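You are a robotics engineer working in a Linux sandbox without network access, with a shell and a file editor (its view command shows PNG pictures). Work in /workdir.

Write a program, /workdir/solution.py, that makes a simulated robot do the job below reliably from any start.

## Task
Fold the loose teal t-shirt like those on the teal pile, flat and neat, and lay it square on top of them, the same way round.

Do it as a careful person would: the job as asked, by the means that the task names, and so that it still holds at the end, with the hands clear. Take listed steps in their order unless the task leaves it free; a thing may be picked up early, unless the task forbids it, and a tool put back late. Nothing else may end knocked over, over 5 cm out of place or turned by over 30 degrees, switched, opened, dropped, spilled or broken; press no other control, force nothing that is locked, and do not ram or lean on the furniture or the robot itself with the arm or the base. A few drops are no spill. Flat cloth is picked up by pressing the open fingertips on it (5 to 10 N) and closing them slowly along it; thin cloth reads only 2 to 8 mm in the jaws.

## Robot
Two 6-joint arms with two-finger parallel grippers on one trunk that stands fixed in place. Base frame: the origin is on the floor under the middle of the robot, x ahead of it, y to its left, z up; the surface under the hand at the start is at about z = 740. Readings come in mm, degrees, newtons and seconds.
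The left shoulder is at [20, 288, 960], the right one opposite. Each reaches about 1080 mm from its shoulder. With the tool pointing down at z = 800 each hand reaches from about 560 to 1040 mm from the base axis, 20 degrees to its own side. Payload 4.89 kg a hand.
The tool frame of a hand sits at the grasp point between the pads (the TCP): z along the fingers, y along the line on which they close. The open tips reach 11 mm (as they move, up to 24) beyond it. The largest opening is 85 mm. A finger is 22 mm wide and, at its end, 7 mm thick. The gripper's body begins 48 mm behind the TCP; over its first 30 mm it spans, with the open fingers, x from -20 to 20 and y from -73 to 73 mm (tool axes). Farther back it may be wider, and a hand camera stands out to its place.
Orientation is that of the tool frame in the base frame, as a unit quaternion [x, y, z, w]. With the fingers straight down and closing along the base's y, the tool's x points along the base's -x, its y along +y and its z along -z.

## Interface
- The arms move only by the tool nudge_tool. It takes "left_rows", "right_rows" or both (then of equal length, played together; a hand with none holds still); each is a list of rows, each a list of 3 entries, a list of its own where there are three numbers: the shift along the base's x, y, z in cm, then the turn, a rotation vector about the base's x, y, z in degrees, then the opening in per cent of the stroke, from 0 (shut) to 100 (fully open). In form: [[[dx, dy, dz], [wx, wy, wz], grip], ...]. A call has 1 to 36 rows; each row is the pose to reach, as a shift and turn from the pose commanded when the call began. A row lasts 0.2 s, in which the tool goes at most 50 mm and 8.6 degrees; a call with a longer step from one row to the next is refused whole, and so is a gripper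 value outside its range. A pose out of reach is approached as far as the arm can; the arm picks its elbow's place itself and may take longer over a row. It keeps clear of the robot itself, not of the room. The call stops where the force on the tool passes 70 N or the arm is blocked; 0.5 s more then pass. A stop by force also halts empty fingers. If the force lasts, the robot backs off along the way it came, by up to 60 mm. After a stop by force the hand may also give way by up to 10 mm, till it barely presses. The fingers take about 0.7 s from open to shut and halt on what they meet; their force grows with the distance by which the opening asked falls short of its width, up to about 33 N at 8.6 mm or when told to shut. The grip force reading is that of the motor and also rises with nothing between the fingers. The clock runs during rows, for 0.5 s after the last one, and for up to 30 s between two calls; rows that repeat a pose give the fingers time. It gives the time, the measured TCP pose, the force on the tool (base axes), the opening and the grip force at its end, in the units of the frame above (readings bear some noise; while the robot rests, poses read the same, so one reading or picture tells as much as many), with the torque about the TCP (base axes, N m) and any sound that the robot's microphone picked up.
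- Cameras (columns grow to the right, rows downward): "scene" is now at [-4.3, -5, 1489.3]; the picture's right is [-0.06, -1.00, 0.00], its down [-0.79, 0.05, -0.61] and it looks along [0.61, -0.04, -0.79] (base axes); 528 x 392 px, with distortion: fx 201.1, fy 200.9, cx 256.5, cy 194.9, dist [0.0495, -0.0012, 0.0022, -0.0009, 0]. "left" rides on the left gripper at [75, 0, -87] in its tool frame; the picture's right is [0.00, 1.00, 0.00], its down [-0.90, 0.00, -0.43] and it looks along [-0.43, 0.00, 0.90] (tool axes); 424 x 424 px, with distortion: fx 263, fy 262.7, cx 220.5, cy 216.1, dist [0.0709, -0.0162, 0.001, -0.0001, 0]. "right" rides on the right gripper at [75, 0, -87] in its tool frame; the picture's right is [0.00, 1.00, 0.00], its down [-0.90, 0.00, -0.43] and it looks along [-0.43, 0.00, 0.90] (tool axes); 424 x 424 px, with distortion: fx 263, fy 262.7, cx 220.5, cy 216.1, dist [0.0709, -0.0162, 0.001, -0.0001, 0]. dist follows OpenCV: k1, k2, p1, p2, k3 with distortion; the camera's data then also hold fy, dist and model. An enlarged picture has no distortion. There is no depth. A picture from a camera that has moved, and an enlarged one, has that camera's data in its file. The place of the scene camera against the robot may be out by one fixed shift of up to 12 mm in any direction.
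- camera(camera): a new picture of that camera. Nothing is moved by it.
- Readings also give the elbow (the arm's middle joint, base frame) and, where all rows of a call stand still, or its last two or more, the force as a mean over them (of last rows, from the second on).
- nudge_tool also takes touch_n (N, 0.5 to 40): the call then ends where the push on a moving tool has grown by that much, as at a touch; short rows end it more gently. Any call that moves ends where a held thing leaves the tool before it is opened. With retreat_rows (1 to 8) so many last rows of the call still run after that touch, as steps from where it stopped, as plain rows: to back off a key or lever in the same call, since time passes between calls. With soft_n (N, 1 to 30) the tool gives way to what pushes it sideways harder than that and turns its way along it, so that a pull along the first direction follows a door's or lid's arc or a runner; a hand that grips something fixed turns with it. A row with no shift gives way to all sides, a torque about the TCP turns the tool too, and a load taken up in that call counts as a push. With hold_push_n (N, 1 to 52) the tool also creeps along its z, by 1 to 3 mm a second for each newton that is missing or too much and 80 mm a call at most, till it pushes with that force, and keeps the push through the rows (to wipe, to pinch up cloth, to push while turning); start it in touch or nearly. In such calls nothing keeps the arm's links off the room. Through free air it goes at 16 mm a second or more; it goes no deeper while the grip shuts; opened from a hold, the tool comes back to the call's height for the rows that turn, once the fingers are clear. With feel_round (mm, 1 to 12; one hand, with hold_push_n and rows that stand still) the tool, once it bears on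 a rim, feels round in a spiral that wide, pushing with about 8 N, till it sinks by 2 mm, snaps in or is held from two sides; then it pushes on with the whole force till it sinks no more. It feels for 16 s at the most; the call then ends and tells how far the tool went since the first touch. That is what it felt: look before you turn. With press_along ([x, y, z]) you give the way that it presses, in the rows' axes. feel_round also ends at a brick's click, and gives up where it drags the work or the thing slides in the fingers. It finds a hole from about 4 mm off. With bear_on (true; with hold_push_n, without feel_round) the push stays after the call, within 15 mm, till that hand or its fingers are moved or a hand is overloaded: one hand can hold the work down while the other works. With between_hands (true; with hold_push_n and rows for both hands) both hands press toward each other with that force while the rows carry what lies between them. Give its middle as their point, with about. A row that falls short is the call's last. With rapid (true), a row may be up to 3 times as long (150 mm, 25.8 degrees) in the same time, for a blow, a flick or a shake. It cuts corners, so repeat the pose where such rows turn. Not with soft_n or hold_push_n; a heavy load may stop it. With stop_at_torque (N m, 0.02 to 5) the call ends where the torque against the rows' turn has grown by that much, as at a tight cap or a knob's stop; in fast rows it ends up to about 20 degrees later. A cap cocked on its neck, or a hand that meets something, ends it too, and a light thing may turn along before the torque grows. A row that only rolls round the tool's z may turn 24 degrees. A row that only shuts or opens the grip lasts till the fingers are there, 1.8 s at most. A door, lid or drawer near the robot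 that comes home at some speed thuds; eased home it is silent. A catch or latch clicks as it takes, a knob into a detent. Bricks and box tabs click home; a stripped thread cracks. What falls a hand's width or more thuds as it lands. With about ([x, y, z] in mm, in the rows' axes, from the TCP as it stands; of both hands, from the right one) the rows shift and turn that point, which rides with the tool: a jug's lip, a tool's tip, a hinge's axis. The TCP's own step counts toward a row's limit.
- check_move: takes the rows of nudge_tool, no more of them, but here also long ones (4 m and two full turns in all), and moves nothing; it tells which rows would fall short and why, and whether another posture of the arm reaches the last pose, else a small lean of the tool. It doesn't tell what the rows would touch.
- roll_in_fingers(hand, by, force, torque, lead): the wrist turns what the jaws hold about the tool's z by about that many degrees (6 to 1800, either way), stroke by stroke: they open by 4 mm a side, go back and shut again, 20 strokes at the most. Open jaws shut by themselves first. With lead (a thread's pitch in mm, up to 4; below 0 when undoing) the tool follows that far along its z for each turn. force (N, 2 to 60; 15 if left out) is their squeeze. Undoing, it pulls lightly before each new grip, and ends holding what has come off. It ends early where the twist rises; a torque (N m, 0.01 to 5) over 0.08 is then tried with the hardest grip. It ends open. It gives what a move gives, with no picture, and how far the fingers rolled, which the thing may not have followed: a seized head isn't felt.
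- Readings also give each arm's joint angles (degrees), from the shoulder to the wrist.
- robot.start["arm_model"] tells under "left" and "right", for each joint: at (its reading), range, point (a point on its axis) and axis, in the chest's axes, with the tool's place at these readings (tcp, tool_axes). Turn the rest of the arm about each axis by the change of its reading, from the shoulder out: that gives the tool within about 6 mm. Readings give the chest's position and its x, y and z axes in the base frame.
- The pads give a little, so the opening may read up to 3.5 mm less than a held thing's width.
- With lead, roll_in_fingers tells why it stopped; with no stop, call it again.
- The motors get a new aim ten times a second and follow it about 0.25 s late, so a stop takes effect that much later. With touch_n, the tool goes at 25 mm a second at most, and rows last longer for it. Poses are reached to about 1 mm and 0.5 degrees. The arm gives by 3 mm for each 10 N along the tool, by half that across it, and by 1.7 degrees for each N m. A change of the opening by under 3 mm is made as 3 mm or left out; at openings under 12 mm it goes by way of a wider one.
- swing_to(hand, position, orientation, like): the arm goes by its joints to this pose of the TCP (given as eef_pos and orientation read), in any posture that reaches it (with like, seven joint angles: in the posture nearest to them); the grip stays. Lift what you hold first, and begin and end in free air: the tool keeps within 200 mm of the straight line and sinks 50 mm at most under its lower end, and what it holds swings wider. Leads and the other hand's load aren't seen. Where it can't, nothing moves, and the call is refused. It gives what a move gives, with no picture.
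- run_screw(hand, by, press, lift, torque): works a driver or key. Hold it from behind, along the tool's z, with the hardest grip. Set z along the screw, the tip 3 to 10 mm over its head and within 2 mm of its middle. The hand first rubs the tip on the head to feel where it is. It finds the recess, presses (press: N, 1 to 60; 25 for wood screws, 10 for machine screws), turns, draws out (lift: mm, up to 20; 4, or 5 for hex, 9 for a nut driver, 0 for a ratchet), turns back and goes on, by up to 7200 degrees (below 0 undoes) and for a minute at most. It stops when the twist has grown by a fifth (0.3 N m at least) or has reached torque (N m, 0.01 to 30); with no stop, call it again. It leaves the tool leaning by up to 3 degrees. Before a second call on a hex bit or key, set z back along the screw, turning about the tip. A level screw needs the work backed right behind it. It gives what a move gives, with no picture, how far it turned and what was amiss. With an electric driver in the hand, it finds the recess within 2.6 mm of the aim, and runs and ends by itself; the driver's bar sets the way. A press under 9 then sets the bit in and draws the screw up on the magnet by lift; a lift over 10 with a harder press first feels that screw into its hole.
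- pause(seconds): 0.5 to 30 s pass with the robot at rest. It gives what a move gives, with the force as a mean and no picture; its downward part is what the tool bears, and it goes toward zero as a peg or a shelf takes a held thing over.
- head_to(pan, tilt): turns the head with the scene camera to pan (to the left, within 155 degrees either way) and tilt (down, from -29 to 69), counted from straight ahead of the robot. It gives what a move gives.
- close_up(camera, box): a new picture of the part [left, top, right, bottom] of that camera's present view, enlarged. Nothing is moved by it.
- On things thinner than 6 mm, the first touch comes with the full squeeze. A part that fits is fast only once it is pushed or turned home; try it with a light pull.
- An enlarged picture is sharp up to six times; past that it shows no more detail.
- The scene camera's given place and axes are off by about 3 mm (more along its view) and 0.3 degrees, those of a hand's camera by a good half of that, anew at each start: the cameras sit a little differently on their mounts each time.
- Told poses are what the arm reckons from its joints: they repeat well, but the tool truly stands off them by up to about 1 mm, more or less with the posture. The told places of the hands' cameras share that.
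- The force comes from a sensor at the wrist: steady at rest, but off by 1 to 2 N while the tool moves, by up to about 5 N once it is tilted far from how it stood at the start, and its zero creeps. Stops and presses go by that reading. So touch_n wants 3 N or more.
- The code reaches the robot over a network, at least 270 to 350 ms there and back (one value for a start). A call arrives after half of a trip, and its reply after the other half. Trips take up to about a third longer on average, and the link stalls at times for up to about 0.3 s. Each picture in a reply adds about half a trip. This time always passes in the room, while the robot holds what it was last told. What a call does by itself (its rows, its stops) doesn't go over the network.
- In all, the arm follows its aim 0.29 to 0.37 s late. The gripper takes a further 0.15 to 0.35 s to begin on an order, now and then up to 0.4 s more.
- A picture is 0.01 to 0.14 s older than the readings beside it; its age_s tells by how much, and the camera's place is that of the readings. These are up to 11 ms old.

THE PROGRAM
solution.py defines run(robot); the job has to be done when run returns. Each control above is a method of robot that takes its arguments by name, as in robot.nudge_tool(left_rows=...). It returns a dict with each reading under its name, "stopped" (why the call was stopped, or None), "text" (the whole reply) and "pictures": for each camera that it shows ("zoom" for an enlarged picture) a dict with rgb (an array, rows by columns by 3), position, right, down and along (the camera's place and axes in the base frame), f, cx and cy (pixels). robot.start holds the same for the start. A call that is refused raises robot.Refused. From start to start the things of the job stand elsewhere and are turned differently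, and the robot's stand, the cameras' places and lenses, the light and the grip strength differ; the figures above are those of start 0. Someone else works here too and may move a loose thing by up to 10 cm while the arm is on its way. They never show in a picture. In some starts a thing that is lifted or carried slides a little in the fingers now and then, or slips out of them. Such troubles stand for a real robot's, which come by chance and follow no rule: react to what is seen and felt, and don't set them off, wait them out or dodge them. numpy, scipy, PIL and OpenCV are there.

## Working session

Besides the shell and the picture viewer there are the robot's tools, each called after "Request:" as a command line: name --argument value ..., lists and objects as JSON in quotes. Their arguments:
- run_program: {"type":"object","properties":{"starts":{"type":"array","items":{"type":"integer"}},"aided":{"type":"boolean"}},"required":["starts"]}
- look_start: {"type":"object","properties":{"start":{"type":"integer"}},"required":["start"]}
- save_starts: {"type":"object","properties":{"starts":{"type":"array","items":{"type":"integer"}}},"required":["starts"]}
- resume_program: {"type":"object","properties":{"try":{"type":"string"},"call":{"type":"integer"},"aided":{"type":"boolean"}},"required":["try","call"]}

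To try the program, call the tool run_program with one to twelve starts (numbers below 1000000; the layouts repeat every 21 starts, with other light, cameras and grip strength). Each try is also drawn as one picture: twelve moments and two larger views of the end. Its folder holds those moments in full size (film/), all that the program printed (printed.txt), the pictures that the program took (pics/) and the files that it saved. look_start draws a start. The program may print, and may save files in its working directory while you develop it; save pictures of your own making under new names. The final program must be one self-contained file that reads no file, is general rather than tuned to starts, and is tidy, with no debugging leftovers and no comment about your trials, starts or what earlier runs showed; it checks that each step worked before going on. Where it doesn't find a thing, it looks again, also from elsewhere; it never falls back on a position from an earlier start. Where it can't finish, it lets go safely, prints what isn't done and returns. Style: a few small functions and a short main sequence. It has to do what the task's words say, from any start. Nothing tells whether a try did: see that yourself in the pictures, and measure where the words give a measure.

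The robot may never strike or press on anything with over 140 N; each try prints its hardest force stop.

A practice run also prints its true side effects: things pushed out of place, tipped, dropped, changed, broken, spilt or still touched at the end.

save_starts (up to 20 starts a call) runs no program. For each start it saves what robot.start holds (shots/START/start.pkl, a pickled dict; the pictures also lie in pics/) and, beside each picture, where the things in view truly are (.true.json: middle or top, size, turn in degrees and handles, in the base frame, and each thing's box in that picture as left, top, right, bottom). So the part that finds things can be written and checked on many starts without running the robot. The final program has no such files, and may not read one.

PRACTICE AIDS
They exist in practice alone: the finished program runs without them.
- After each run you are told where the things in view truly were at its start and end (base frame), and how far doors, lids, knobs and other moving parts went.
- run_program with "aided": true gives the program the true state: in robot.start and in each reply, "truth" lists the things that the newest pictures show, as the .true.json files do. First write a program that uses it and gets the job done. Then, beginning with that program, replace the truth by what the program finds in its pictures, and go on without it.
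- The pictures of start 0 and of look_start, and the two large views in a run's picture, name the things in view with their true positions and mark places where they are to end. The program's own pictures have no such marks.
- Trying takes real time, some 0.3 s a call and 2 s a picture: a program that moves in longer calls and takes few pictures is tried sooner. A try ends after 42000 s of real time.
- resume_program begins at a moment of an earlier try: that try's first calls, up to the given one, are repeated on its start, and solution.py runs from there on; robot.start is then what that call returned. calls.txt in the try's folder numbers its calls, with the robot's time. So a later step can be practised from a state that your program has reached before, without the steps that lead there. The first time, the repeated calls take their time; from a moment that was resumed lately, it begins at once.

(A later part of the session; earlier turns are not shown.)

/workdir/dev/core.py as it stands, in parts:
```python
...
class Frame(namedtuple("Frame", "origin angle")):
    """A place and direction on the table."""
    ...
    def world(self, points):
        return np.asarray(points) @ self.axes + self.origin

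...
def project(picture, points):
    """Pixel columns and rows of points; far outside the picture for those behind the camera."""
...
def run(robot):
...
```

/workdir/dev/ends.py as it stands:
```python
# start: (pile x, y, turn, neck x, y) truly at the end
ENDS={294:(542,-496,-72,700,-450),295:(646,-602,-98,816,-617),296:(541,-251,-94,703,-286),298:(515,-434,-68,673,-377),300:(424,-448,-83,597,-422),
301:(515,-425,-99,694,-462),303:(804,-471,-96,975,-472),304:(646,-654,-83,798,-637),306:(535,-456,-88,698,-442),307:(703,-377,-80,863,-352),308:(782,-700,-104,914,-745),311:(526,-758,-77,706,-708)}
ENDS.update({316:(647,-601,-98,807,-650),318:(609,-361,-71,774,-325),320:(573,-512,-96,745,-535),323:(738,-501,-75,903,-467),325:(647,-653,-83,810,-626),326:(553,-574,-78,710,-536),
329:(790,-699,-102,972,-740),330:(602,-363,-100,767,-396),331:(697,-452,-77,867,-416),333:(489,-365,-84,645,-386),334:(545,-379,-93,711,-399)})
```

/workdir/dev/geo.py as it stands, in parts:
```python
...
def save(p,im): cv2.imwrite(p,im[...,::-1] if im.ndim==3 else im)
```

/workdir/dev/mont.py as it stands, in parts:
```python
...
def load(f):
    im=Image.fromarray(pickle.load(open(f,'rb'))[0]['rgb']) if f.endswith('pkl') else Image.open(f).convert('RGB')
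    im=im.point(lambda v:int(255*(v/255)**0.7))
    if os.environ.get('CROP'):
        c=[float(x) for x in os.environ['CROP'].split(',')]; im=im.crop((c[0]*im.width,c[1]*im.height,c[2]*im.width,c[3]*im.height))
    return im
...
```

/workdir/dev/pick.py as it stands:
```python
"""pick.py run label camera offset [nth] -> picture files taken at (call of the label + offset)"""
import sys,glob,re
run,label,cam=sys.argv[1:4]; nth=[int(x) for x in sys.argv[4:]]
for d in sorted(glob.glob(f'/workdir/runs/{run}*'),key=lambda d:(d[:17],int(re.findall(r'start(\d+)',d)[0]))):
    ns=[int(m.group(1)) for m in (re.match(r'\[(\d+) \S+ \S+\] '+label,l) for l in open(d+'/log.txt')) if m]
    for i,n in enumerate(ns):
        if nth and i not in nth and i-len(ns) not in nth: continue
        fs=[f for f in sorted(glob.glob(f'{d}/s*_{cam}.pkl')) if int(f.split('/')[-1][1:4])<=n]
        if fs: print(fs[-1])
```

```bash
cd /workdir/dev && cat end.py && cat rs.py && cat ../solution.py && timeout 500 python end.py 020
```

```text
"""end.py run: the last right-hand picture of each try, in the frame of the pile's true place at the end"""
import sys,glob,json,numpy as np,cv2,geo
from core import *
from ends import ENDS
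ims=[]
for d in sorted(glob.glob(f'/workdir/runs/{sys.argv[1]}_start*')):
    n=int(d.split('start')[1])
    if n not in ENDS: continue
    x,y,t,nx,ny=ENDS[n]; pile=Frame(np.array([x,y],float),t+90)
    f=sorted(glob.glob(d+'/pics/*_right.png'))[-1]; p=json.load(open(f[:-3]+'json')); p['rgb']=cv2.imread(f)[...,::-1].copy()
    cam=np.array(p['position']); poses={'left':pose((440,400),1150,opening=85),'right':pose((-900,-900),100)}
    s=Sight(p,poses); tab=Table(x-300,x+300,y-300,y+300)
    def E(z):
        plan=Plan([s],tab,z); return pile.local(plan.places(largest(plan.cloth)))
    lo,hi=E(779),E(795); pr=find_prints(Plan([s],tab,797))
    a0,a1,b0,b1=hi[:,0].min(),lo[:,0].max(),lo[:,1].min(),lo[:,1].max()
    print(n,'along %4.0f %4.0f across %4.0f %4.0f size %3.0f x %3.0f'%(a0,a1,b0,b1,a1-a0,b1-b0),'neck',pile.local([nx,ny]).round(),'print',[(pile.local(q.origin).round().tolist(),round(float(wrap(q.angle-pile.angle)),1)) for q in pr],'camera',pile.local(cam[:2]).round())
    A,B=np.meshgrid(np.arange(230,-230,-1.),np.arange(195,-195,-1.),indexing='ij'); P=np.dstack([pile.world(np.dstack([A,B])),0*A+787])
    im=cv2.remap(p['rgb'],*project(p,P),cv2.INTER_CUBIC); g=np.float32(im); im=np.uint8(np.clip((g/np.median(g[100:400,80:300,1]))**.9*135,0,255)); px=lambda a,b:(int(195-b),int(230-a))
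    cv2.rectangle(im,px(186,143),px(-186,-143),(255,255,0),1); cv2.circle(im,px(*pile.local([nx,ny])),3,(255,0,255),-1)
    cv2.putText(im,str(n),(3,455),0,.6,(255,0,0),2); ims.append(im)
c=4; ims+=[ims[0]*0]*(-len(ims)%c); geo.save('/tmp/a.png',np.vstack([np.hstack(ims[i:i+c]) for i in range(0,len(ims),c)]))
"""resume experiments"""
import core,devrun,numpy as np,re,os
from core import *
TABLES={301:Table(230,950,-800,410),332:Table(275,995,-1045,155),303:Table(505,1225,-850,360)}
def make(spy):
    rig=Rig.__new__(Rig); rig.robot=spy; rig.readings=dict(spy.start); rig.holding=set(SIDE)
    rig.poses={h:pose((0,0),0,yaw=-50*SIDE[h]) for h in SIDE}; rig.note(spy.start)
    rig.table=TABLES[int(re.findall(r'start(\d+)',os.getcwd())[-1])]; rig.pile=rig.home=Frame(np.array([521.,-424]),-10); rig.carried=False
    return rig
def shake(rig,steps,slack=10):
    base={h:rig.shifted(h,(0,-slack*s,0)) for h,s in SIDE.items()}; taut=dict(rig.poses)
    rows=[base]*2+[{h:base[h]+pose(d[:2],d[2]) for h in SIDE} for d in np.array(steps,float)]+[base]*5+[taut]*3
    rig.send(rows,list(SIDE),rapid=True)
    core.trace("shaken",hem_hand_of(rig))
def go(spy):
    rig=make(spy); rig.move({h:rig.shifted(h,(-200,0,-90)) for h in SIDE},rest=3); hem_hand_of(rig)
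    shake(rig,[(0,0,70),(0,0,-70)]*3)
    shake(rig,[(0,0,140),(0,0,140),(0,0,0),(0,0,-100),(0,0,-100),(0,0,0)]*2)
    shake(rig,[(-70,0,0),(70,0,0)]*3)
import sys
sys.path.insert(0, '/workdir/dev')
import devrun, rs
def run(robot):
    devrun.guarded(devrun.hook(robot), rs.go)
316 along -182  183 across -147  154 size 365 x 301 neck [165. -26.] print [([8.0, -16.0], 3.1)] camera [-143.  -22.]
318 along -185  186 across -155  152 size 371 x 307 neck [168. -20.] print [([8.0, -6.0], 0.5)] camera [-140.   49.]
320 along -177  194 across -149  147 size 371 x 296 neck [173.  -5.] print [([19.0, -5.0], 2.3)] camera [-139.  -18.]
323 along -186  184 across -159  149 size 369 x 308 neck [168. -10.] print [([4.0, -6.0], 4.8)] camera [-138.   34.]
325 along -177  191 across -152  153 size 369 x 306 neck [165.   7.] print [([13.0, 5.0], 4.9)] camera [-138.   14.]
326 along -188  180 across -141  151 size 368 x 292 neck [161.   5.] print [([2.0, 2.0], 5.7)] camera [-141.   26.]
329 along -181  198 across -147  139 size 379 x 286 neck [187.  -2.] print [([31.0, -1.0], 5.9)] camera [-174.  -26.]
330 along -190  181 across -145  149 size 371 x 294 neck [168.  -4.] print [([12.0, 2.0], -0.1)] camera [-148.  -27.]
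331 along -188  194 across -148  146 size 382 x 294 neck [174.  -3.] print [([19.0, -0.0], 3.6)] camera [-138.   29.]
333 along -200  168 across -158  150 size 368 x 309 neck [153. -37.] print [([-4.0, -6.0], 0.2)] camera [-149.   16.]
334 along -189  185 across -154  157 size 374 x 310 neck [167. -11.] print [([13.0, -8.0], -2.1)] camera [-145.   -9.]
```

View /tmp/a.png

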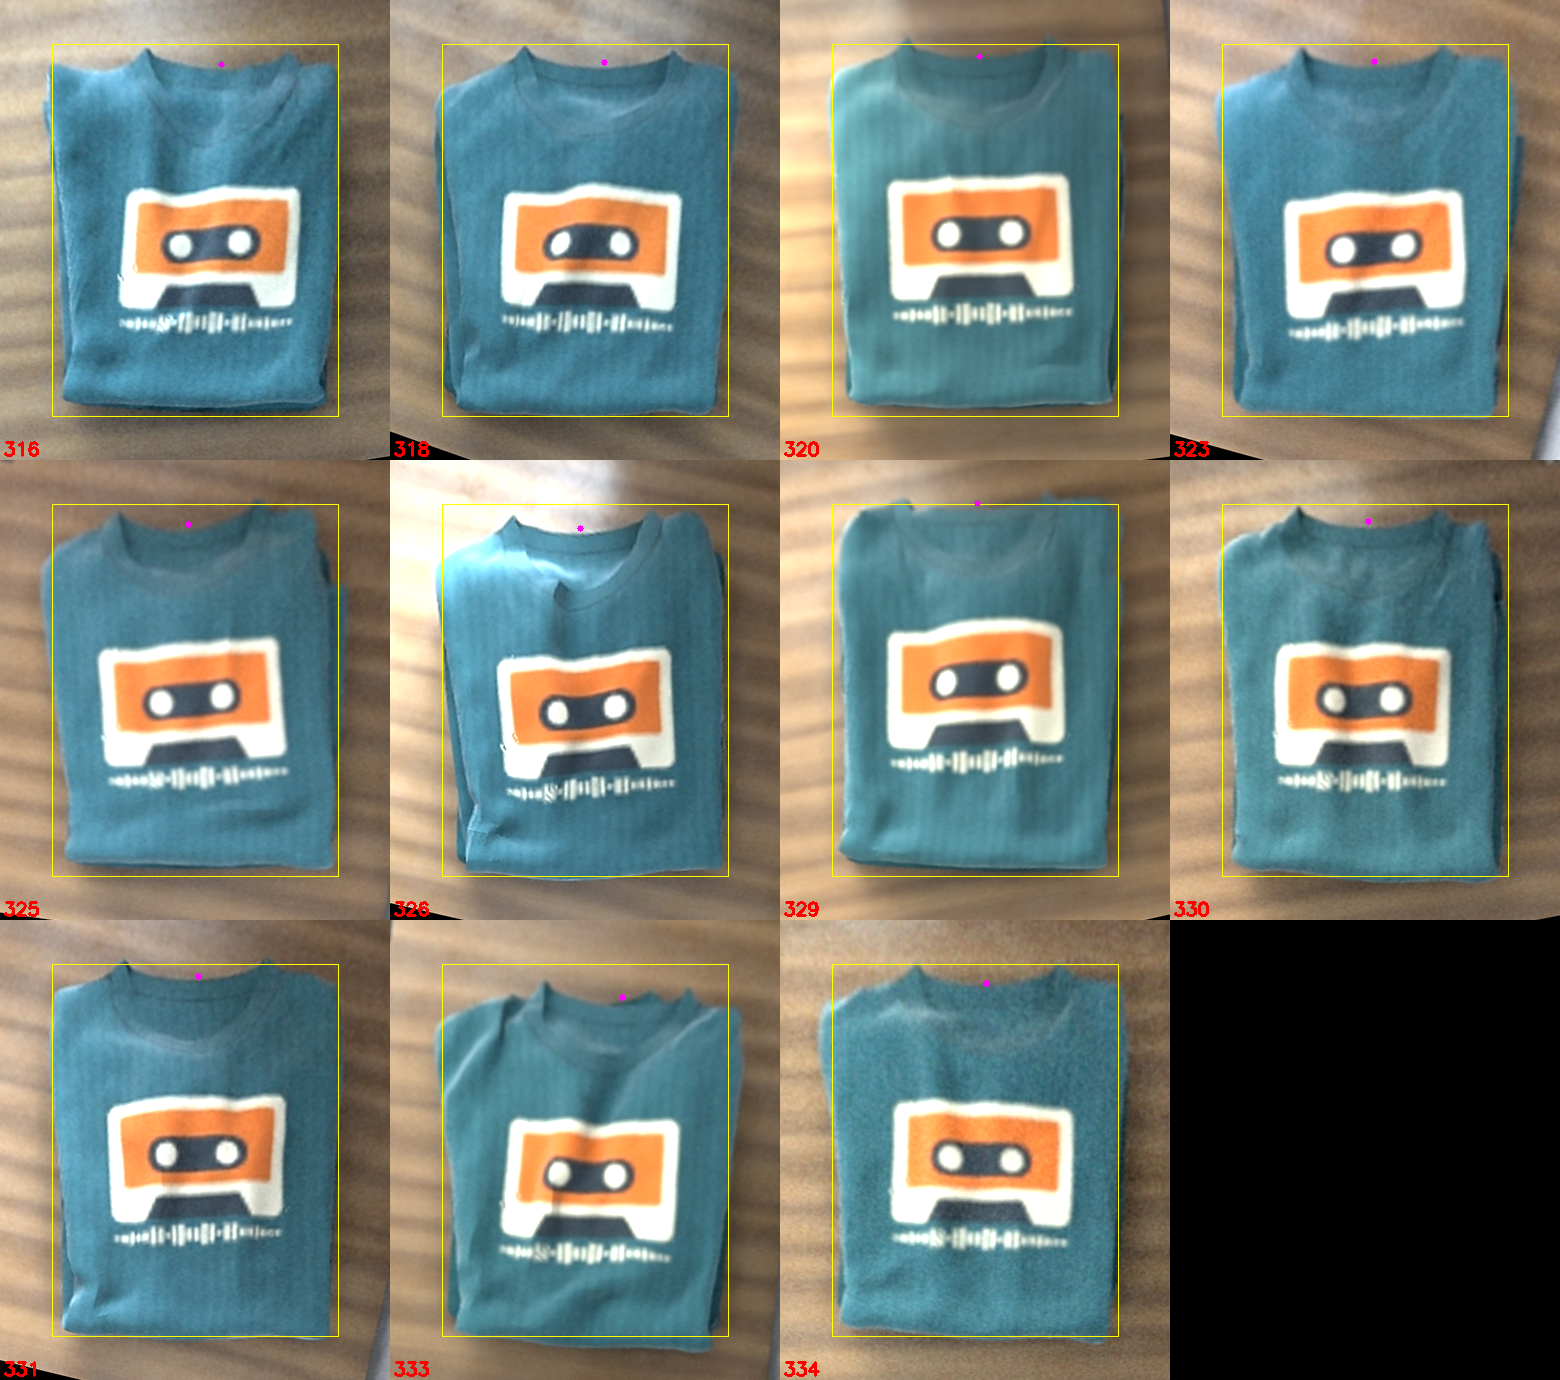

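```bash
cd /workdir/runs/020_start334 && cut -c1-170 calls.txt | tail -32; cat log.txt | cut -c1-230 | tail -40; cat ../../dev/devrun.py; cat ../../dev/t16.py
```

```text
29 70.6 s camera
30 74.7 s nudge_tool
31 81.0 s nudge_tool
32 85.0 s nudge_tool
33 90.2 s nudge_tool
34 92.0 s nudge_tool
35 96.6 s nudge_tool
36 97.0 s camera
37 97.6 s camera
38 102.4 s nudge_tool
39 105.8 s nudge_tool
40 110.6 s nudge_tool
41 112.4 s nudge_tool
42 116.9 s nudge_tool
43 117.3 s camera
44 117.8 s camera
45 123.4 s nudge_tool
46 129.7 s nudge_tool
47 137.0 s nudge_tool
48 138.6 s nudge_tool
49 144.6 s nudge_tool
50 144.9 s camera
51 147.2 s nudge_tool
52 147.6 s camera
53 154.0 s nudge_tool
54 158.1 s nudge_tool
55 166.4 s nudge_tool
56 166.7 s camera
57 171.5 s nudge_tool
58 173.2 s nudge_tool
59 180.6 s nudge_tool
60 181.0 s camera
[32 85s 1]   . l[873, 468, 1282, 24, 0, -90] w4.5 F[-0.5, -0.7, -2.2] r[874, -163, 1286, 28, 10, -90] w3.2 F[0.8, 1.0, 1.2]
[32 85s 1] hanging 630.91
[33 90s 1]   . l[340, 468, 775, -5, 0, -90] w4.5 F[1.1, 0.4, 0.7] r[340, -163, 774, 25, 0, -90] w3.2 F[1.8, 1.1, 1.5]
[33 90s 1] laid Frame([ 444. -216.],87.8) 618.71
[34 92s 1]   . l[340, 468, 775, -5, 0, -90] w28.5 F[0.4, 0.7, 0.4] r[341, -163, 774, 25, 0, -90] w28.5 F[1.5, 0.9, 1.2]
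[35 97s 1]   . l[440, 343, 1200, 1, 0, 0] w85.2 F[-0.1, -0.3, -0.2] r[424, -76, 1200, 1, 0, 0] w84.8 F[-0.4, 0.0, -0.2]
[37 97s 1] both sides Frame([ 464. -221.],89.2) 678.25
[37 97s 1] one side Frame([ 463. -225.],90.4) 0.00
[37 97s 1] near edge [-2.  5. 11. 11. 11. 12. 10.  5.] 121.85 2.26
[38 102s 1]   . l[675, 459, 766, 0, 0, -90] w40.0 F[-0.1, -0.2, 0.5] r[811, -46, 766, 0, 0, -90] w39.5 F[-0.1, 0.1, 0.1]
[39 106s 1]   . l[675, 459, 767, 0, 0, -90] w3.5 F[-1.4, -0.9, 6.4] r[812, -45, 766, 0, 0, -90] w3.2 F[-1.4, -0.4, 6.7]
[40 111s 1]   . l[545, 462, 777, 30, -1, -90] w3.2 F[-0.4, -0.3, -2.1] r[375, -31, 776, 30, -1, -90] w3.2 F[1.8, 1.0, 2.0]
[40 111s 1] flap
[41 112s 1]   . l[545, 462, 777, 30, -1, -90] w28.5 F[-0.7, -0.4, -1.6] r[375, -31, 777, 30, -1, -90] w28.0 F[1.7, 0.7, 2.1]
[42 117s 1]   . l[433, 335, 1201, 1, 0, 0] w84.8 F[-0.3, -0.7, 0.5] r[437, -85, 1200, 1, 0, 0] w85.2 F[-0.6, 0.4, -1.0]
[44 117s 1] both sides Frame([ 470. -215.],89.5) 0.00
[44 117s 1] strip [[-120.0, -127.0, -123.0, -125.0, -132.0, -138.0, -138.0], [123.0, 124.0, 124.0, 128.0, 131.0, 134.0, 143.0]]
[44 117s 1] half Frame([473. 206.],269.5) 371.64 27.76
[45 123s 1]   . l[561, -168, 766, 0, 6, -1] w53.2 F[0.0, -1.4, 3.0] r[375, -167, 766, 6, 6, -1] w53.2 F[-0.2, 0.0, 0.5]
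[46 130s 1]   . l[560, -168, 768, 0, 6, -1] w4.0 F[-1.3, 1.5, 6.7] r[376, -166, 768, 6, 6, -1] w6.0 F[-0.9, 1.6, 7.5]
[47 137s 1]   . l[571, 484, 784, -1, -30, -1] w3.5 F[-2.4, 0.0, -0.7] r[387, 466, 784, -33, 27, 0] w4.5 F[2.6, -0.3, 2.0]
[47 137s 1] flap
[48 139s 1]   . l[571, 484, 784, -1, -30, -1] w27.5 F[-0.5, 0.1, -1.1] r[387, 466, 783, -33, 27, 0] w28.5 F[0.7, 0.6, 0.1]
[49 145s 1]   . l[440, 400, 1150, 0, 0, 0] w82.8 F[-0.1, 0.6, -0.4] r[478, -380, 1199, 1, 0, 0] w85.2 F[-0.2, 0.2, -0.8]
[50 145s 1] pile Frame([ 546. -380.],-3.3) Frame([ 546. -381.],-3.5) 0.88
[51 147s 1]   . l[423, 279, 1150, 2, 0, 0] w82.8 F[-0.6, -0.2, -0.2] r[440, -400, 1150, 0, 0, 0] w85.2 F[-0.4, 0.3, -0.4]
[52 147s 1] packet Frame([462. 170.],447.3) 0.00
[52 147s 1] extent [[-1.0, -2.0, -0.0], [359.0, 350.0, 358.0]] [[-137.0, -137.0, -138.0], [136.0, 136.0, 143.0]]
[53 154s 1]   . l[380, 190, 769, 36, 5, 0] w64.8 F[-1.2, -0.3, -1.3] r[536, 183, 766, 0, 6, 179] w66.0 F[0.0, 0.0, 0.2]
[54 158s 1]   . l[380, 192, 771, 36, 6, -1] w8.0 F[-0.4, 1.5, 7.1] r[536, 184, 772, 0, 6, 180] w9.2 F[-1.4, 1.4, 7.8]
[54 158s 1] print [9.1 6.3] -0.84
[54 158s 1] swing 20.01 {'left': 36.23931321078237, 'right': 0.025289099200673612}
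[55 166s 2]   . l[740, -301, 1151, 1, -60, -94] w7.5 F[-0.8, -0.1, -3.0] r[729, -466, 1160, 6, 0, 86] w8.0 F[-0.1, 0.8, -0.4]
[56 166s 2] over None
[57 172s 2]   . l[404, -286, 819, -2, -37, -94] w7.5 F[0.9, -0.8, 0.0] r[393, -446, 822, 0, 0, 86] w8.0 F[1.4, -0.1, 0.1]
[57 172s 2] down
[58 173s 2]   . l[403, -286, 818, -2, -36, -94] w28.5 F[-0.3, -0.2, -1.9] r[393, -446, 822, 0, 0, 86] w28.0 F[0.0, -0.1, -0.9]
[59 181s 2]   . l[440, 400, 1150, 0, 0, 0] w84.8 F[0.1, -0.2, 0.4] r[476, -381, 1199, 1, 0, 0] w85.2 F[-0.5, 0.1, -0.9]
[60 181s 2] stacked [(array([12.6, -6.2]), -1.8154053513191002)] [-191.2 -150.7] [185.1 158.4] 173.68
[60 181s 2] END ok
"""dev hooks around core"""
import os, time, pickle, traceback, numpy as np, cv2
import core
np.set_printoptions(precision=1, suppress=True, linewidth=200, legacy='1.25')
class Spy:
    def __init__(s,robot):
        s._r=robot; s.cap=9999; s.start=robot.start; s.Refused=robot.Refused; s.n=0; s.truth=robot.start.get('truth'); s.clock=robot.start.get('clock',0); s.t0=time.time()
    def __getattr__(s,name):
        f=getattr(s._r,name)
        def call(**k):
            if s.clock>s.cap: raise SystemError('time cap')
            r=f(**k); s.n+=1
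            if 'truth' in r: s.truth=r['truth']
            s.clock=r.get('clock',s.clock)
            return r
        return call
def draw(plan,marks=(),outline=None):
    im=sum(cv2.remap(np.float32(s.picture['rgb']),*core.project(s.picture,plan.points),1)*(w==plan.weights.max(0))[...,None] for s,w in zip(plan.sights,plan.weights))
    im=np.uint8(np.clip(im*1.25,0,255)); im[~plan.cloth&~plan.bare]//=2
    im=cv2.resize(im,None,fx=2,fy=2); px=lambda p:np.int32(np.round((np.asarray(p)-plan.corner)[...,::-1]/core.CELL*2+.5))
    for p in px(plan.edge())[::2]: im[p[1],p[0]]=(0,255,0)
    if outline is not None: cv2.polylines(im,[px(outline)],True,(255,0,0),1)
    for m,c in zip(marks,[(255,255,0),(255,0,255),(255,255,255),(0,255,255)]*3): cv2.circle(im,tuple(px(m)),3,c,-1)
    return im[::-1,::-1,::-1]
def fmt(x):
    if isinstance(x,core.Frame): return f'Frame({np.round(x.origin)},{x.angle:.1f})'
    if isinstance(x,(float,np.floating)): return f'{x:.2f}'
    return str(x)
def hook(robot,out='.',quiet=False):
    spy=Spy(robot); log=open(f'{out}/log.txt','w'); 
    def say(*a): print(f'[{spy.n} {spy.clock:.0f}s {time.time()-spy.t0:.0f}]',*a,file=log,flush=True)
    def trace(*what,rig=None,reply=None,plan=None,marks=(),outline=None,truth=False,shoot=(),keep=None):
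        if reply is not None:
            extra=[l for l in reply['text'].split('\n') if not l.startswith(('clock','left_','right_','chest','head','left joints','right joints'))]
            say('  .',*[f"{h[0]}{np.round(rig.poses[h][:6]).astype(int).tolist()} w{rig.width(h)} F{reply[h+'_force']}" for h in core.SIDE],*(['!!']+extra if extra else [])); return
        for c in shoot: rig.picture(c)
        say(*map(fmt,what))
        if plan is not None: cv2.imwrite(f"{out}/v{spy.n:03d}_{what[0].replace(' ','_')}.png",draw(plan,marks,outline))
        if truth and spy.truth:
            for t in spy.truth:
                if 'loose' in t['name']: say('    T',{k:(np.array(v).astype(int).tolist() if isinstance(v,list) else v) for k,v in t.items() if k not in('name','box')})
        if keep: pickle.dump(keep,open(f'{out}/{what[0]}.pkl','wb'))
    core.trace=trace
    if not hasattr(core.Rig,'_pic'): core.Rig._pic=core.Rig.picture
    def picture(self,camera):
        s=core.Rig._pic(self,camera)
        if not quiet: pickle.dump((s.picture,dict(self.poses),self.table,spy.truth),open(f'{out}/s{spy.n:03d}_{camera}.pkl','wb'))
        return s
    core.Rig.picture=picture
    spy.say=say
    return spy
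def start_no():
    import re
    return int(re.findall(r'start(\d+)',os.getcwd())[-1])
def guarded(spy,f):
    try: f(spy); spy.say('END ok')
    except Exception as e:
        spy.say('END',traceback.format_exc()); print('FAILED',repr(e))
import glob,re,sys,pickle,numpy as np,subprocess
np.set_printoptions(linewidth=200,suppress=True,precision=2)
rows=[]
for run in sys.argv[1:]:
  M={l.split()[0]:l for l in subprocess.run(['python','meas.py',run],capture_output=True,text=True).stdout.split('\n') if l.startswith('start')}
  for k,l in M.items():
    T=open(f'/workdir/runs/{run}_{k}/log.txt').read(); T=T[:T.index('] stacked')]; L=T.split('\n')
    sides=np.array(eval(re.search(r'(\[\(-.*?\)\])',l)[1])); pr=eval(l[l.rindex('[(['):]) if '[([' in l else [([0,0],0)]
    ext=eval(re.findall(r'\] extent (.*)',T)[-1].replace(']] [[',']],[['))
    w=lambda i:[float(x) for x in re.findall(r' w([\d.]+) ',L[i])]
    ip=max(i for i,x in enumerate(L) if '] print' in x); io=max(i for i,x in enumerate(L) if '] over' in x); ih=max(i for i,x in enumerate(L) if '] flap' in x)
    off=np.array(re.search(r'print \[(.*?)\] (\S+)',L[ip]).expand(r'\1 \2').split(),float)
    strip=np.array(eval(re.findall(r'\] strip (.*)',T)[-1]))
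    sw=re.findall(r"swing (\S+) \{'left': (\S+), 'right': (\S+)\}",T)[-1]
    tw=np.diff(np.array(ext[1]),axis=0)[0]
    print(k[5:],'L%2d'%(int(k[5:])%21),'W',np.ptp(sides,axis=1),'l/r',sides[2:,1].max(),sides[2:,0].min(),'| table',tw.astype(int),'strip',np.diff(strip,axis=0)[0].astype(int),'half jaws',w(ih-1),'jaws',w(ip-1),w(io-1),'off',off.round().astype(int),'->',pr[0][0],pr[0][1],'sw',[round(float(x)) for x in sw])
```

```bash
cd /workdir/runs/020_start333 && cut -c1-170 calls.txt | tail -32; cat log.txt | cut -c1-230 | tail -40; cat ../../dev/t21.py
```

```text
29 77.8 s camera
30 81.9 s nudge_tool
31 85.2 s nudge_tool
32 89.2 s nudge_tool
33 94.6 s nudge_tool
34 96.3 s nudge_tool
35 100.7 s nudge_tool
36 101.1 s camera
37 101.6 s camera
38 105.6 s nudge_tool
39 111.9 s nudge_tool
40 116.7 s nudge_tool
41 118.2 s nudge_tool
42 122.6 s nudge_tool
43 123.0 s camera
44 123.5 s camera
45 128.8 s nudge_tool
46 132.0 s nudge_tool
47 139.4 s nudge_tool
48 141.1 s nudge_tool
49 146.7 s nudge_tool
50 147.0 s camera
51 149.2 s nudge_tool
52 149.6 s camera
53 156.8 s nudge_tool
54 162.9 s nudge_tool
55 171.2 s nudge_tool
56 171.5 s camera
57 176.5 s nudge_tool
58 178.1 s nudge_tool
59 186.1 s nudge_tool
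60 186.4 s camera
[32 89s 1]   . l[873, 486, 1282, 24, 0, -90] w3.6 F[-0.5, -0.6, 0.1] r[874, -144, 1285, 36, 0, -90] w4.3 F[-1.1, 0.1, -1.2]
[32 89s 1] hanging 630.01
[33 95s 1]   . l[340, 488, 775, -5, 0, -90] w3.6 F[1.3, -0.6, 1.6] r[340, -144, 775, 25, 0, -90] w4.3 F[-0.6, -0.2, -0.7]
[33 95s 1] laid Frame([ 444. -197.],87.8) 618.80
[34 96s 1]   . l[340, 488, 775, -5, 0, -90] w28.4 F[0.3, -0.2, 0.1] r[340, -144, 775, 25, 0, -90] w28.4 F[-0.6, -1.1, -0.7]
[35 101s 1]   . l[440, 362, 1200, 1, 0, 0] w85.1 F[-0.4, 0.2, -0.5] r[424, -58, 1200, 1, 0, 0] w85.1 F[-0.1, -0.4, -0.2]
[37 101s 1] both sides Frame([ 453. -199.],89.2) 617.50
[37 101s 1] one side Frame([ 430. -204.],88.2) 0.19
[37 101s 1] near edge [19. 19. 19. 16. 16. 14. 14.  8.] 132.70 1.32
[38 106s 1]   . l[664, 470, 766, 0, 0, 88] w39.9 F[0.2, -0.1, 1.3] r[782, -26, 766, 0, 0, 89] w40.9 F[-0.2, -0.9, 0.4]
[39 112s 1]   . l[664, 469, 767, 0, 0, 88] w4.0 F[-0.7, -0.3, 6.8] r[782, -26, 766, 0, 0, 89] w4.3 F[-2.1, -1.7, 7.4]
[40 117s 1]   . l[540, 476, 778, 30, -2, 88] w4.0 F[0.0, 0.1, 1.7] r[369, -6, 777, 31, 4, 88] w4.3 F[-0.7, -1.0, -0.8]
[40 117s 1] flap
[41 118s 1]   . l[540, 476, 778, 30, -2, 88] w28.1 F[-0.2, 0.2, 1.4] r[369, -6, 777, 31, 4, 88] w28.4 F[-0.5, -1.3, -0.5]
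[42 123s 1]   . l[422, 356, 1200, 1, 0, 0] w85.1 F[0.2, -0.1, -0.4] r[410, -64, 1200, 1, 0, 0] w85.1 F[-0.6, -0.4, -0.3]
[44 123s 1] both sides Frame([ 450. -193.],88.4) 0.00
[44 123s 1] strip [[-113.0, -120.0, -123.0, -125.0, -130.0, -132.0, -132.0], [112.0, 117.0, 123.0, 125.0, 128.0, 128.0, 138.0]]
[44 123s 1] half Frame([461. 228.],268.4) 364.62 42.33
[45 129s 1]   . l[535, -142, 766, 0, 6, -1] w53.1 F[-0.7, 0.8, 4.3] r[364, -136, 766, 6, 6, -1] w54.1 F[0.1, -0.2, 1.0]
[46 132s 1]   . l[535, -142, 769, 0, 6, -1] w5.3 F[-0.2, -0.3, 6.3] r[365, -135, 768, 6, 6, -2] w5.9 F[0.5, 1.1, 7.9]
[47 139s 1]   . l[556, 484, 784, -1, -30, -2] w5.0 F[-3.2, -1.6, 0.2] r[388, 468, 784, -34, 27, -2] w5.0 F[3.4, -0.5, 3.0]
[47 139s 1] flap
[48 141s 1]   . l[556, 484, 784, -1, -30, -2] w27.7 F[-1.5, -1.7, 0.4] r[388, 468, 783, -34, 27, -2] w27.7 F[2.0, 0.1, 2.3]
[49 147s 1]   . l[440, 400, 1150, 0, 0, 0] w82.8 F[0.4, -0.2, -0.5] r[418, -363, 1199, 1, 0, 0] w85.1 F[-0.2, -0.4, 0.3]
[50 147s 1] pile Frame([ 484. -365.],6.4) Frame([ 484. -365.],6.3) 0.87
[51 149s 1]   . l[413, 285, 1149, 2, 0, 0] w82.8 F[0.3, -0.1, 0.1] r[440, -399, 1150, 0, 0, 0] w85.1 F[-0.2, 0.1, 0.1]
[52 149s 1] packet Frame([440. 178.],445.3) 0.00
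[52 149s 1] extent [[-3.0, -3.0, 1.0], [334.0, 303.0, 327.0]] [[-138.0, -135.0, -130.0], [130.0, 133.0, 145.0]]
[53 157s 2]   . l[363, 204, 769, 30, 5, -2] w63.7 F[0.1, 1.2, 1.6] r[516, 188, 765, 0, 6, 178] w65.7 F[0.8, -0.3, 2.2]
[54 163s 2]   . l[363, 204, 773, 30, 5, -1] w8.2 F[-0.2, 2.4, 6.9] r[516, 188, 774, 0, 7, 178] w8.9 F[-0.1, 1.2, 7.2]
[54 163s 2] print [ 4.8 12.6] -14.87
[54 163s 2] swing 0.66 {'left': 30.18973040236889, 'right': -0.15428853807303206}
[55 171s 2]   . l[664, -275, 1159, 9, -30, -84] w7.9 F[-1.3, -1.3, -0.8] r[683, -429, 1160, -3, -5, 96] w7.9 F[-0.5, -1.0, -0.1]
[56 171s 2] over (array([ 7.4, -5.2]), 0.3551643403712319)
[57 176s 2]   . l[334, -294, 817, -11, -42, -84] w7.9 F[-0.4, -1.8, 0.8] r[348, -454, 822, 0, 0, 96] w7.9 F[0.6, -0.3, 1.0]
[57 176s 2] down
[58 178s 2]   . l[334, -294, 816, -11, -42, -84] w28.1 F[-2.3, -1.5, 0.8] r[348, -454, 822, 0, 0, 96] w28.1 F[0.0, -0.6, 0.8]
[59 186s 2]   . l[440, 400, 1150, 0, 0, 0] w85.1 F[-0.1, -0.5, 0.1] r[415, -364, 1199, 1, 0, 0] w84.8 F[-0.2, -0.4, -0.2]
[60 186s 2] stacked [(array([ 1.4, -7.3]), -0.46392912395998565)] [-197.1 -158.9] [171.6 149. ] 165.99
[60 186s 2] END ok
import sys,re,subprocess,pickle,numpy as np,geo
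from core import *
out=[]
def W(f,z):
    p,poses,tab,truth=pickle.load(open(f,'rb')); plan=Plan([Sight(p,poses)],tab,z); prs=find_prints(plan)
    if not prs: return 0,None
    for pr in prs:
        if z>790 or np.linalg.norm(pr.origin-np.array(p['position'][:2]))<260: break
    o=pr.local(plan.places(ndimage.binary_fill_holes(ndimage.binary_closing(plan.spots("orange",0.27),iterations=3))))
    o=o[np.linalg.norm(o,axis=1)<100]
    A,B=np.meshgrid(np.arange(200,-200,-2.),np.arange(170,-170,-2.),indexing='ij'); P=np.dstack([pr.world(np.dstack([A,B])),0*A+z])
    im=cv2.remap(p['rgb'],*project(p,P),cv2.INTER_AREA); g=np.float32(im); im=np.uint8(np.clip((g/np.median(g[30:170,30:140,1]))**.9*135,0,255))
    return round(float(o[:,1].std()*12**.5)),im
for run in sys.argv[1:]:
    pk={f.split('/')[-2]:f for f in subprocess.run(['python','pick.py',run,'packet','left','0'],capture_output=True,text=True).stdout.split()}
    for f in subprocess.run(['python','pick.py',run,'stacked','right','0'],capture_output=True,text=True).stdout.split():
        d=f.split('/')[-2]; w,im=W(f,797)
        if not w or d not in pk: continue
        w0,im0=W(pk[d],765); log=open(f.rsplit('/',1)[0]+'/log.txt').read()
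        sw=re.findall(r'\] swing (.*)',log); 
        if im0 is None: im0=im*0
        cv2.putText(im0,'%s %d>%d'%(d[-3:],w0,w),(3,195),0,.5,(255,0,0),1)
        out.append((w,w0,d,int(d[-3:])%21,sw[:1],np.vstack([im0,im])))
out.sort(key=lambda o:o[0])
for o in out: print(*o[:-1])
ims=[o[-1] for o in out][:27]; c=9; ims+=[ims[0]*0]*(-len(ims)%c); geo.save('/tmp/a.png',np.vstack([np.hstack(ims[i:i+c]) for i in range(0,len(ims),c)]))
```

```bash
cd /workdir/dev && timeout 550 python t16.py 015 020 2>&1 | cut -c1-260; ls ../runs/020_start333 | head -50; ls ../runs/020_start333/film
```

```text
294 L 0 W [280 275 280 281] l/r 142 -143 | table [269 273 276] strip [231 238 242 253 260 262 268] half jaws [4.5, 4.5] jaws [8.0, 11.5] [6.8, 10.0] off [ 6 -5  1] -> [1.0, -9.0] 6.2 sw [18, 36, 0]
295 L 1 W [267 270 279 277] l/r 143 -137 | table [276 267 278] strip [251 250 253 256 261 268 283] half jaws [3.5, 4.1] jaws [9.2, 8.1] [8.1, 7.6] off [16 -8 -8] -> [15.0, 6.0] 4.5 sw [19, 37, 0]
296 L 2 W [271 278 291 299] l/r 150 -149 | table [273 278 281] strip [248 252 256 261 270 272 278] half jaws [4.8, 5.3] jaws [8.4, 8.1] [7.3, 7.6] off [ 11 -14  -8] -> [8.0, -13.0] -3.6 sw [10, 24, 0]
298 L 4 W [277 277 303 306] l/r 163 -146 | table [275 273 275] strip [247 250 255 257 265 265 270] half jaws [4.8, 4.8] jaws [8.8, 9.6] [7.2, 8.4] off [10 -6 -3] -> [7.0, -4.0] 1.5 sw [0, 37, 0]
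300 L 6 W [272 279 293 292] l/r 150 -146 | table [276 275 278] strip [247 253 253 258 265 267 267] half jaws [5.1, 6.1] jaws [8.0, 8.0] [7.0, 7.7] off [0 0 0] -> [14.0, 1.0] 6.3 sw [0, 36, 0]
301 L 7 W [269 266 275 281] l/r 138 -143 | table [263 262 270] strip [225 235 243 250 255 263 268] half jaws [4.1, 3.6] jaws [8.0, 8.0] [7.1, 7.1] off [16 -5 -3] -> [27.0, -6.0] 0.5 sw [23, 36, 0]
303 L 9 W [271 299 311 306] l/r 154 -160 | table [267 276 272] strip [234 238 242 246 256 263 276] half jaws [2.3, 2.9] jaws [7.5, 8.8] [7.2, 7.5] off [-10   8   6] -> [-3.0, -3.0] 5.2 sw [24, 37, 0]
304 L10 W [275 286 298 299] l/r 149 -151 | table [286 281 276] strip [250 255 261 262 268 271 271] half jaws [2.9, 3.9] jaws [7.5, 8.3] [7.3, 8.3] off [-6 -6 -1] -> [4.0, -6.0] 0.6 sw [23, 30, 0]
306 L12 W [270 281 298 302] l/r 154 -148 | table [277 275 280] strip [245 253 255 258 268 275 275] half jaws [3.9, 4.8] jaws [8.7, 8.7] [7.5, 7.5] off [ 6  4 -2] -> [3.0, 7.0] 3.2 sw [20, 36, 0]
307 L13 W [273 272 274 272] l/r 137 -137 | table [276 271 276] strip [243 245 251 251 258 266 283] half jaws [4.0, 4.4] jaws [6.8, 8.5] [6.4, 7.5] off [ 12 -11  -3] -> [12.0, 2.0] -1.2 sw [28, 36, -1]
308 L14 W [278 286 299 292] l/r 151 -154 | table [276 279 278] strip [247 248 250 255 258 262 272] half jaws [4.0, 4.8] jaws [8.5, 8.8] [7.2, 7.5] off [0 0 0] -> [21.0, 6.0] 4.5 sw [21, 30, 0]
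311 L17 W [268 264 275 274] l/r 140 -139 | table [270 265 266] strip [243 243 243 251 253 253 258] half jaws [4.3, 5.2] jaws [8.4, 8.1] [7.2, 7.5] off [21  0 -9] -> [28.0, -3.0] 4.6 sw [58, -6, 28]
316 L 1 W [265 275 284 296] l/r 151 -145 | table [268 277 278] strip [237 240 241 251 255 262 273] half jaws [2.0, 4.4] jaws [9.2, 8.4] [7.6, 7.2] off [ -3 -20   2] -> [7.0, -17.0] 2.6 sw [19, 37, -1]
318 L 3 W [274 282 294 299] l/r 148 -151 | table [268 268 270] strip [228 240 243 250 258 263 270] half jaws [3.1, 4.4] jaws [9.7, 9.7] [8.4, 8.8] off [ 5 -2 -8] -> [10.0, -7.0] 1.1 sw [4, 31, 0]
320 L 5 W [268 276 286 288] l/r 147 -142 | table [270 273 279] strip [238 245 250 258 268 270 275] half jaws [3.5, 5.1] jaws [8.1, 8.9] [6.8, 8.1] off [11  1 -1] -> [17.0, -1.0] 1.3 sw [22, 30, 0]
323 L 8 W [264 273 293 300] l/r 151 -153 | table [250 265 269] strip [230 238 243 243 253 263 273] half jaws [3.2, 3.2] jaws [8.8, 9.2] [7.5, 8.8] off [ 7 -5  3] -> [5.0, -4.0] 4.9 sw [20, 36, 0]
325 L10 W [265 280 298 292] l/r 155 -146 | table [271 278 280] strip [236 243 245 256 261 265 270] half jaws [4.0, 6.8] jaws [8.8, 8.4] [7.9, 7.7] off [0 0 0] -> [12.0, 9.0] 4.0 sw [23, 30, 0]
326 L11 W [268 273 280 290] l/r 154 -136 | table [268 272 278] strip [240 245 242 253 262 273 270] half jaws [3.2, 4.3] jaws [7.9, 8.3] [6.8, 7.6] off [10  2 -2] -> [3.0, 6.0] 5.1 sw [29, 31, 0]
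329 L14 W [264 271 277 281] l/r 137 -144 | table [273 273 276] strip [240 247 248 255 256 267 270] half jaws [4.1, 4.9] jaws [8.4, 10.0] [6.8, 8.1] off [24  2  0] -> [27.0, -1.0] 5.3 sw [18, 36, 0]
330 L15 W [269 270 282 282] l/r 146 -142 | table [272 278 278] strip [232 243 240 253 260 265 270] half jaws [4.2, 4.6] jaws [8.0, 7.6] [7.2, 7.2] off [12  2 -5] -> [13.0, 2.0] -0.6 sw [20, 30, 0]
331 L16 W [271 274 286 289] l/r 145 -144 | table [273 271 275] strip [245 250 250 255 260 265 271] half jaws [3.7, 5.9] jaws [8.7, 9.3] [7.1, 7.8] off [19 -2  1] -> [20.0, 2.0] 2.9 sw [20, 36, 0]
333 L18 W [272 278 295 305] l/r 149 -156 | table [268 268 275] strip [225 237 246 250 258 260 270] half jaws [5.0, 5.0] jaws [8.2, 8.9] [7.9, 7.9] off [  5  13 -15] -> [1.0, -7.0] -0.5 sw [1, 30, 0]
334 L19 W [275 281 296 306] l/r 158 -148 | table [273 273 281] strip [243 251 247 253 263 272 281] half jaws [3.5, 4.5] jaws [8.0, 9.2] [7.5, 8.0] off [ 9  6 -1] -> [12.0, -6.0] -1.8 sw [20, 36, 0]
calls.txt
film
film.png
log.txt
pics
printed.txt
replies.pkl
s002_left.pkl
s003_right.pkl
s006_left.pkl
s010_scene.pkl
s011_right.pkl
s013_right.pkl
s018_scene.pkl
s022_right.pkl
s029_left.pkl
s036_left.pkl
s037_right.pkl
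s043_left.pkl
s044_right.pkl
s050_right.pkl
s052_left.pkl
s056_right.pkl
s060_right.pkl
solution.py
v003_survey.png
v006_tip.png
v022_cuff.png
v029_spread.png
v037_both_sides.png
v037_one_side.png
v044_both_sides.png
v052_packet.png
v060_stacked.png
00_0s.png
01_11s.png
02_21s.png
03_40s.png
04_51s.png
05_71s.png
06_85s.png
07_101s.png
08_118s.png
09_147s.png
10_171s.png
11_187s.png
```

```bash
cd /workdir/dev && python - <<'E'
import subprocess,pickle,numpy as np,geo,cv2,re
from core import *
ims=[]
for f in subprocess.run(['python','pick.py','020','packet','left','0'],capture_output=True,text=True).stdout.split():
    p,poses,tab,truth=pickle.load(open(f,'rb'))
    log=open(f.rsplit('/',1)[0]+'/log.txt').read()
    m=re.search(r'packet Frame\(\[\s*(\S+)\s+(\S+?)\s*\],(\S+)\)',log)
    fr=Frame(np.array([float(m[1]),float(m[2])]),float(m[3]))
    A,B=np.meshgrid(np.arange(410,-30,-1.),np.arange(190,-190,-1.),indexing='ij'); P=np.dstack([fr.world(np.dstack([A,B])),0*A+758])
    im=cv2.remap(p['rgb'],*project(p,P),cv2.INTER_CUBIC); g=np.float32(im); im=np.uint8(np.clip((g/np.median(g[100:400,80:300,1]))**.9*135,0,255))
    cv2.putText(im,f.split('/')[-2][-3:],(3,435),0,.6,(255,0,0),2); ims.append(im)
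c=4; ims+=[ims[0]*0]*(-len(ims)%c); geo.save('/tmp/b.png',np.vstack([np.hstack(ims[i:i+c]) for i in range(0,len(ims),c)]))
E
```

```text
(no output)
```

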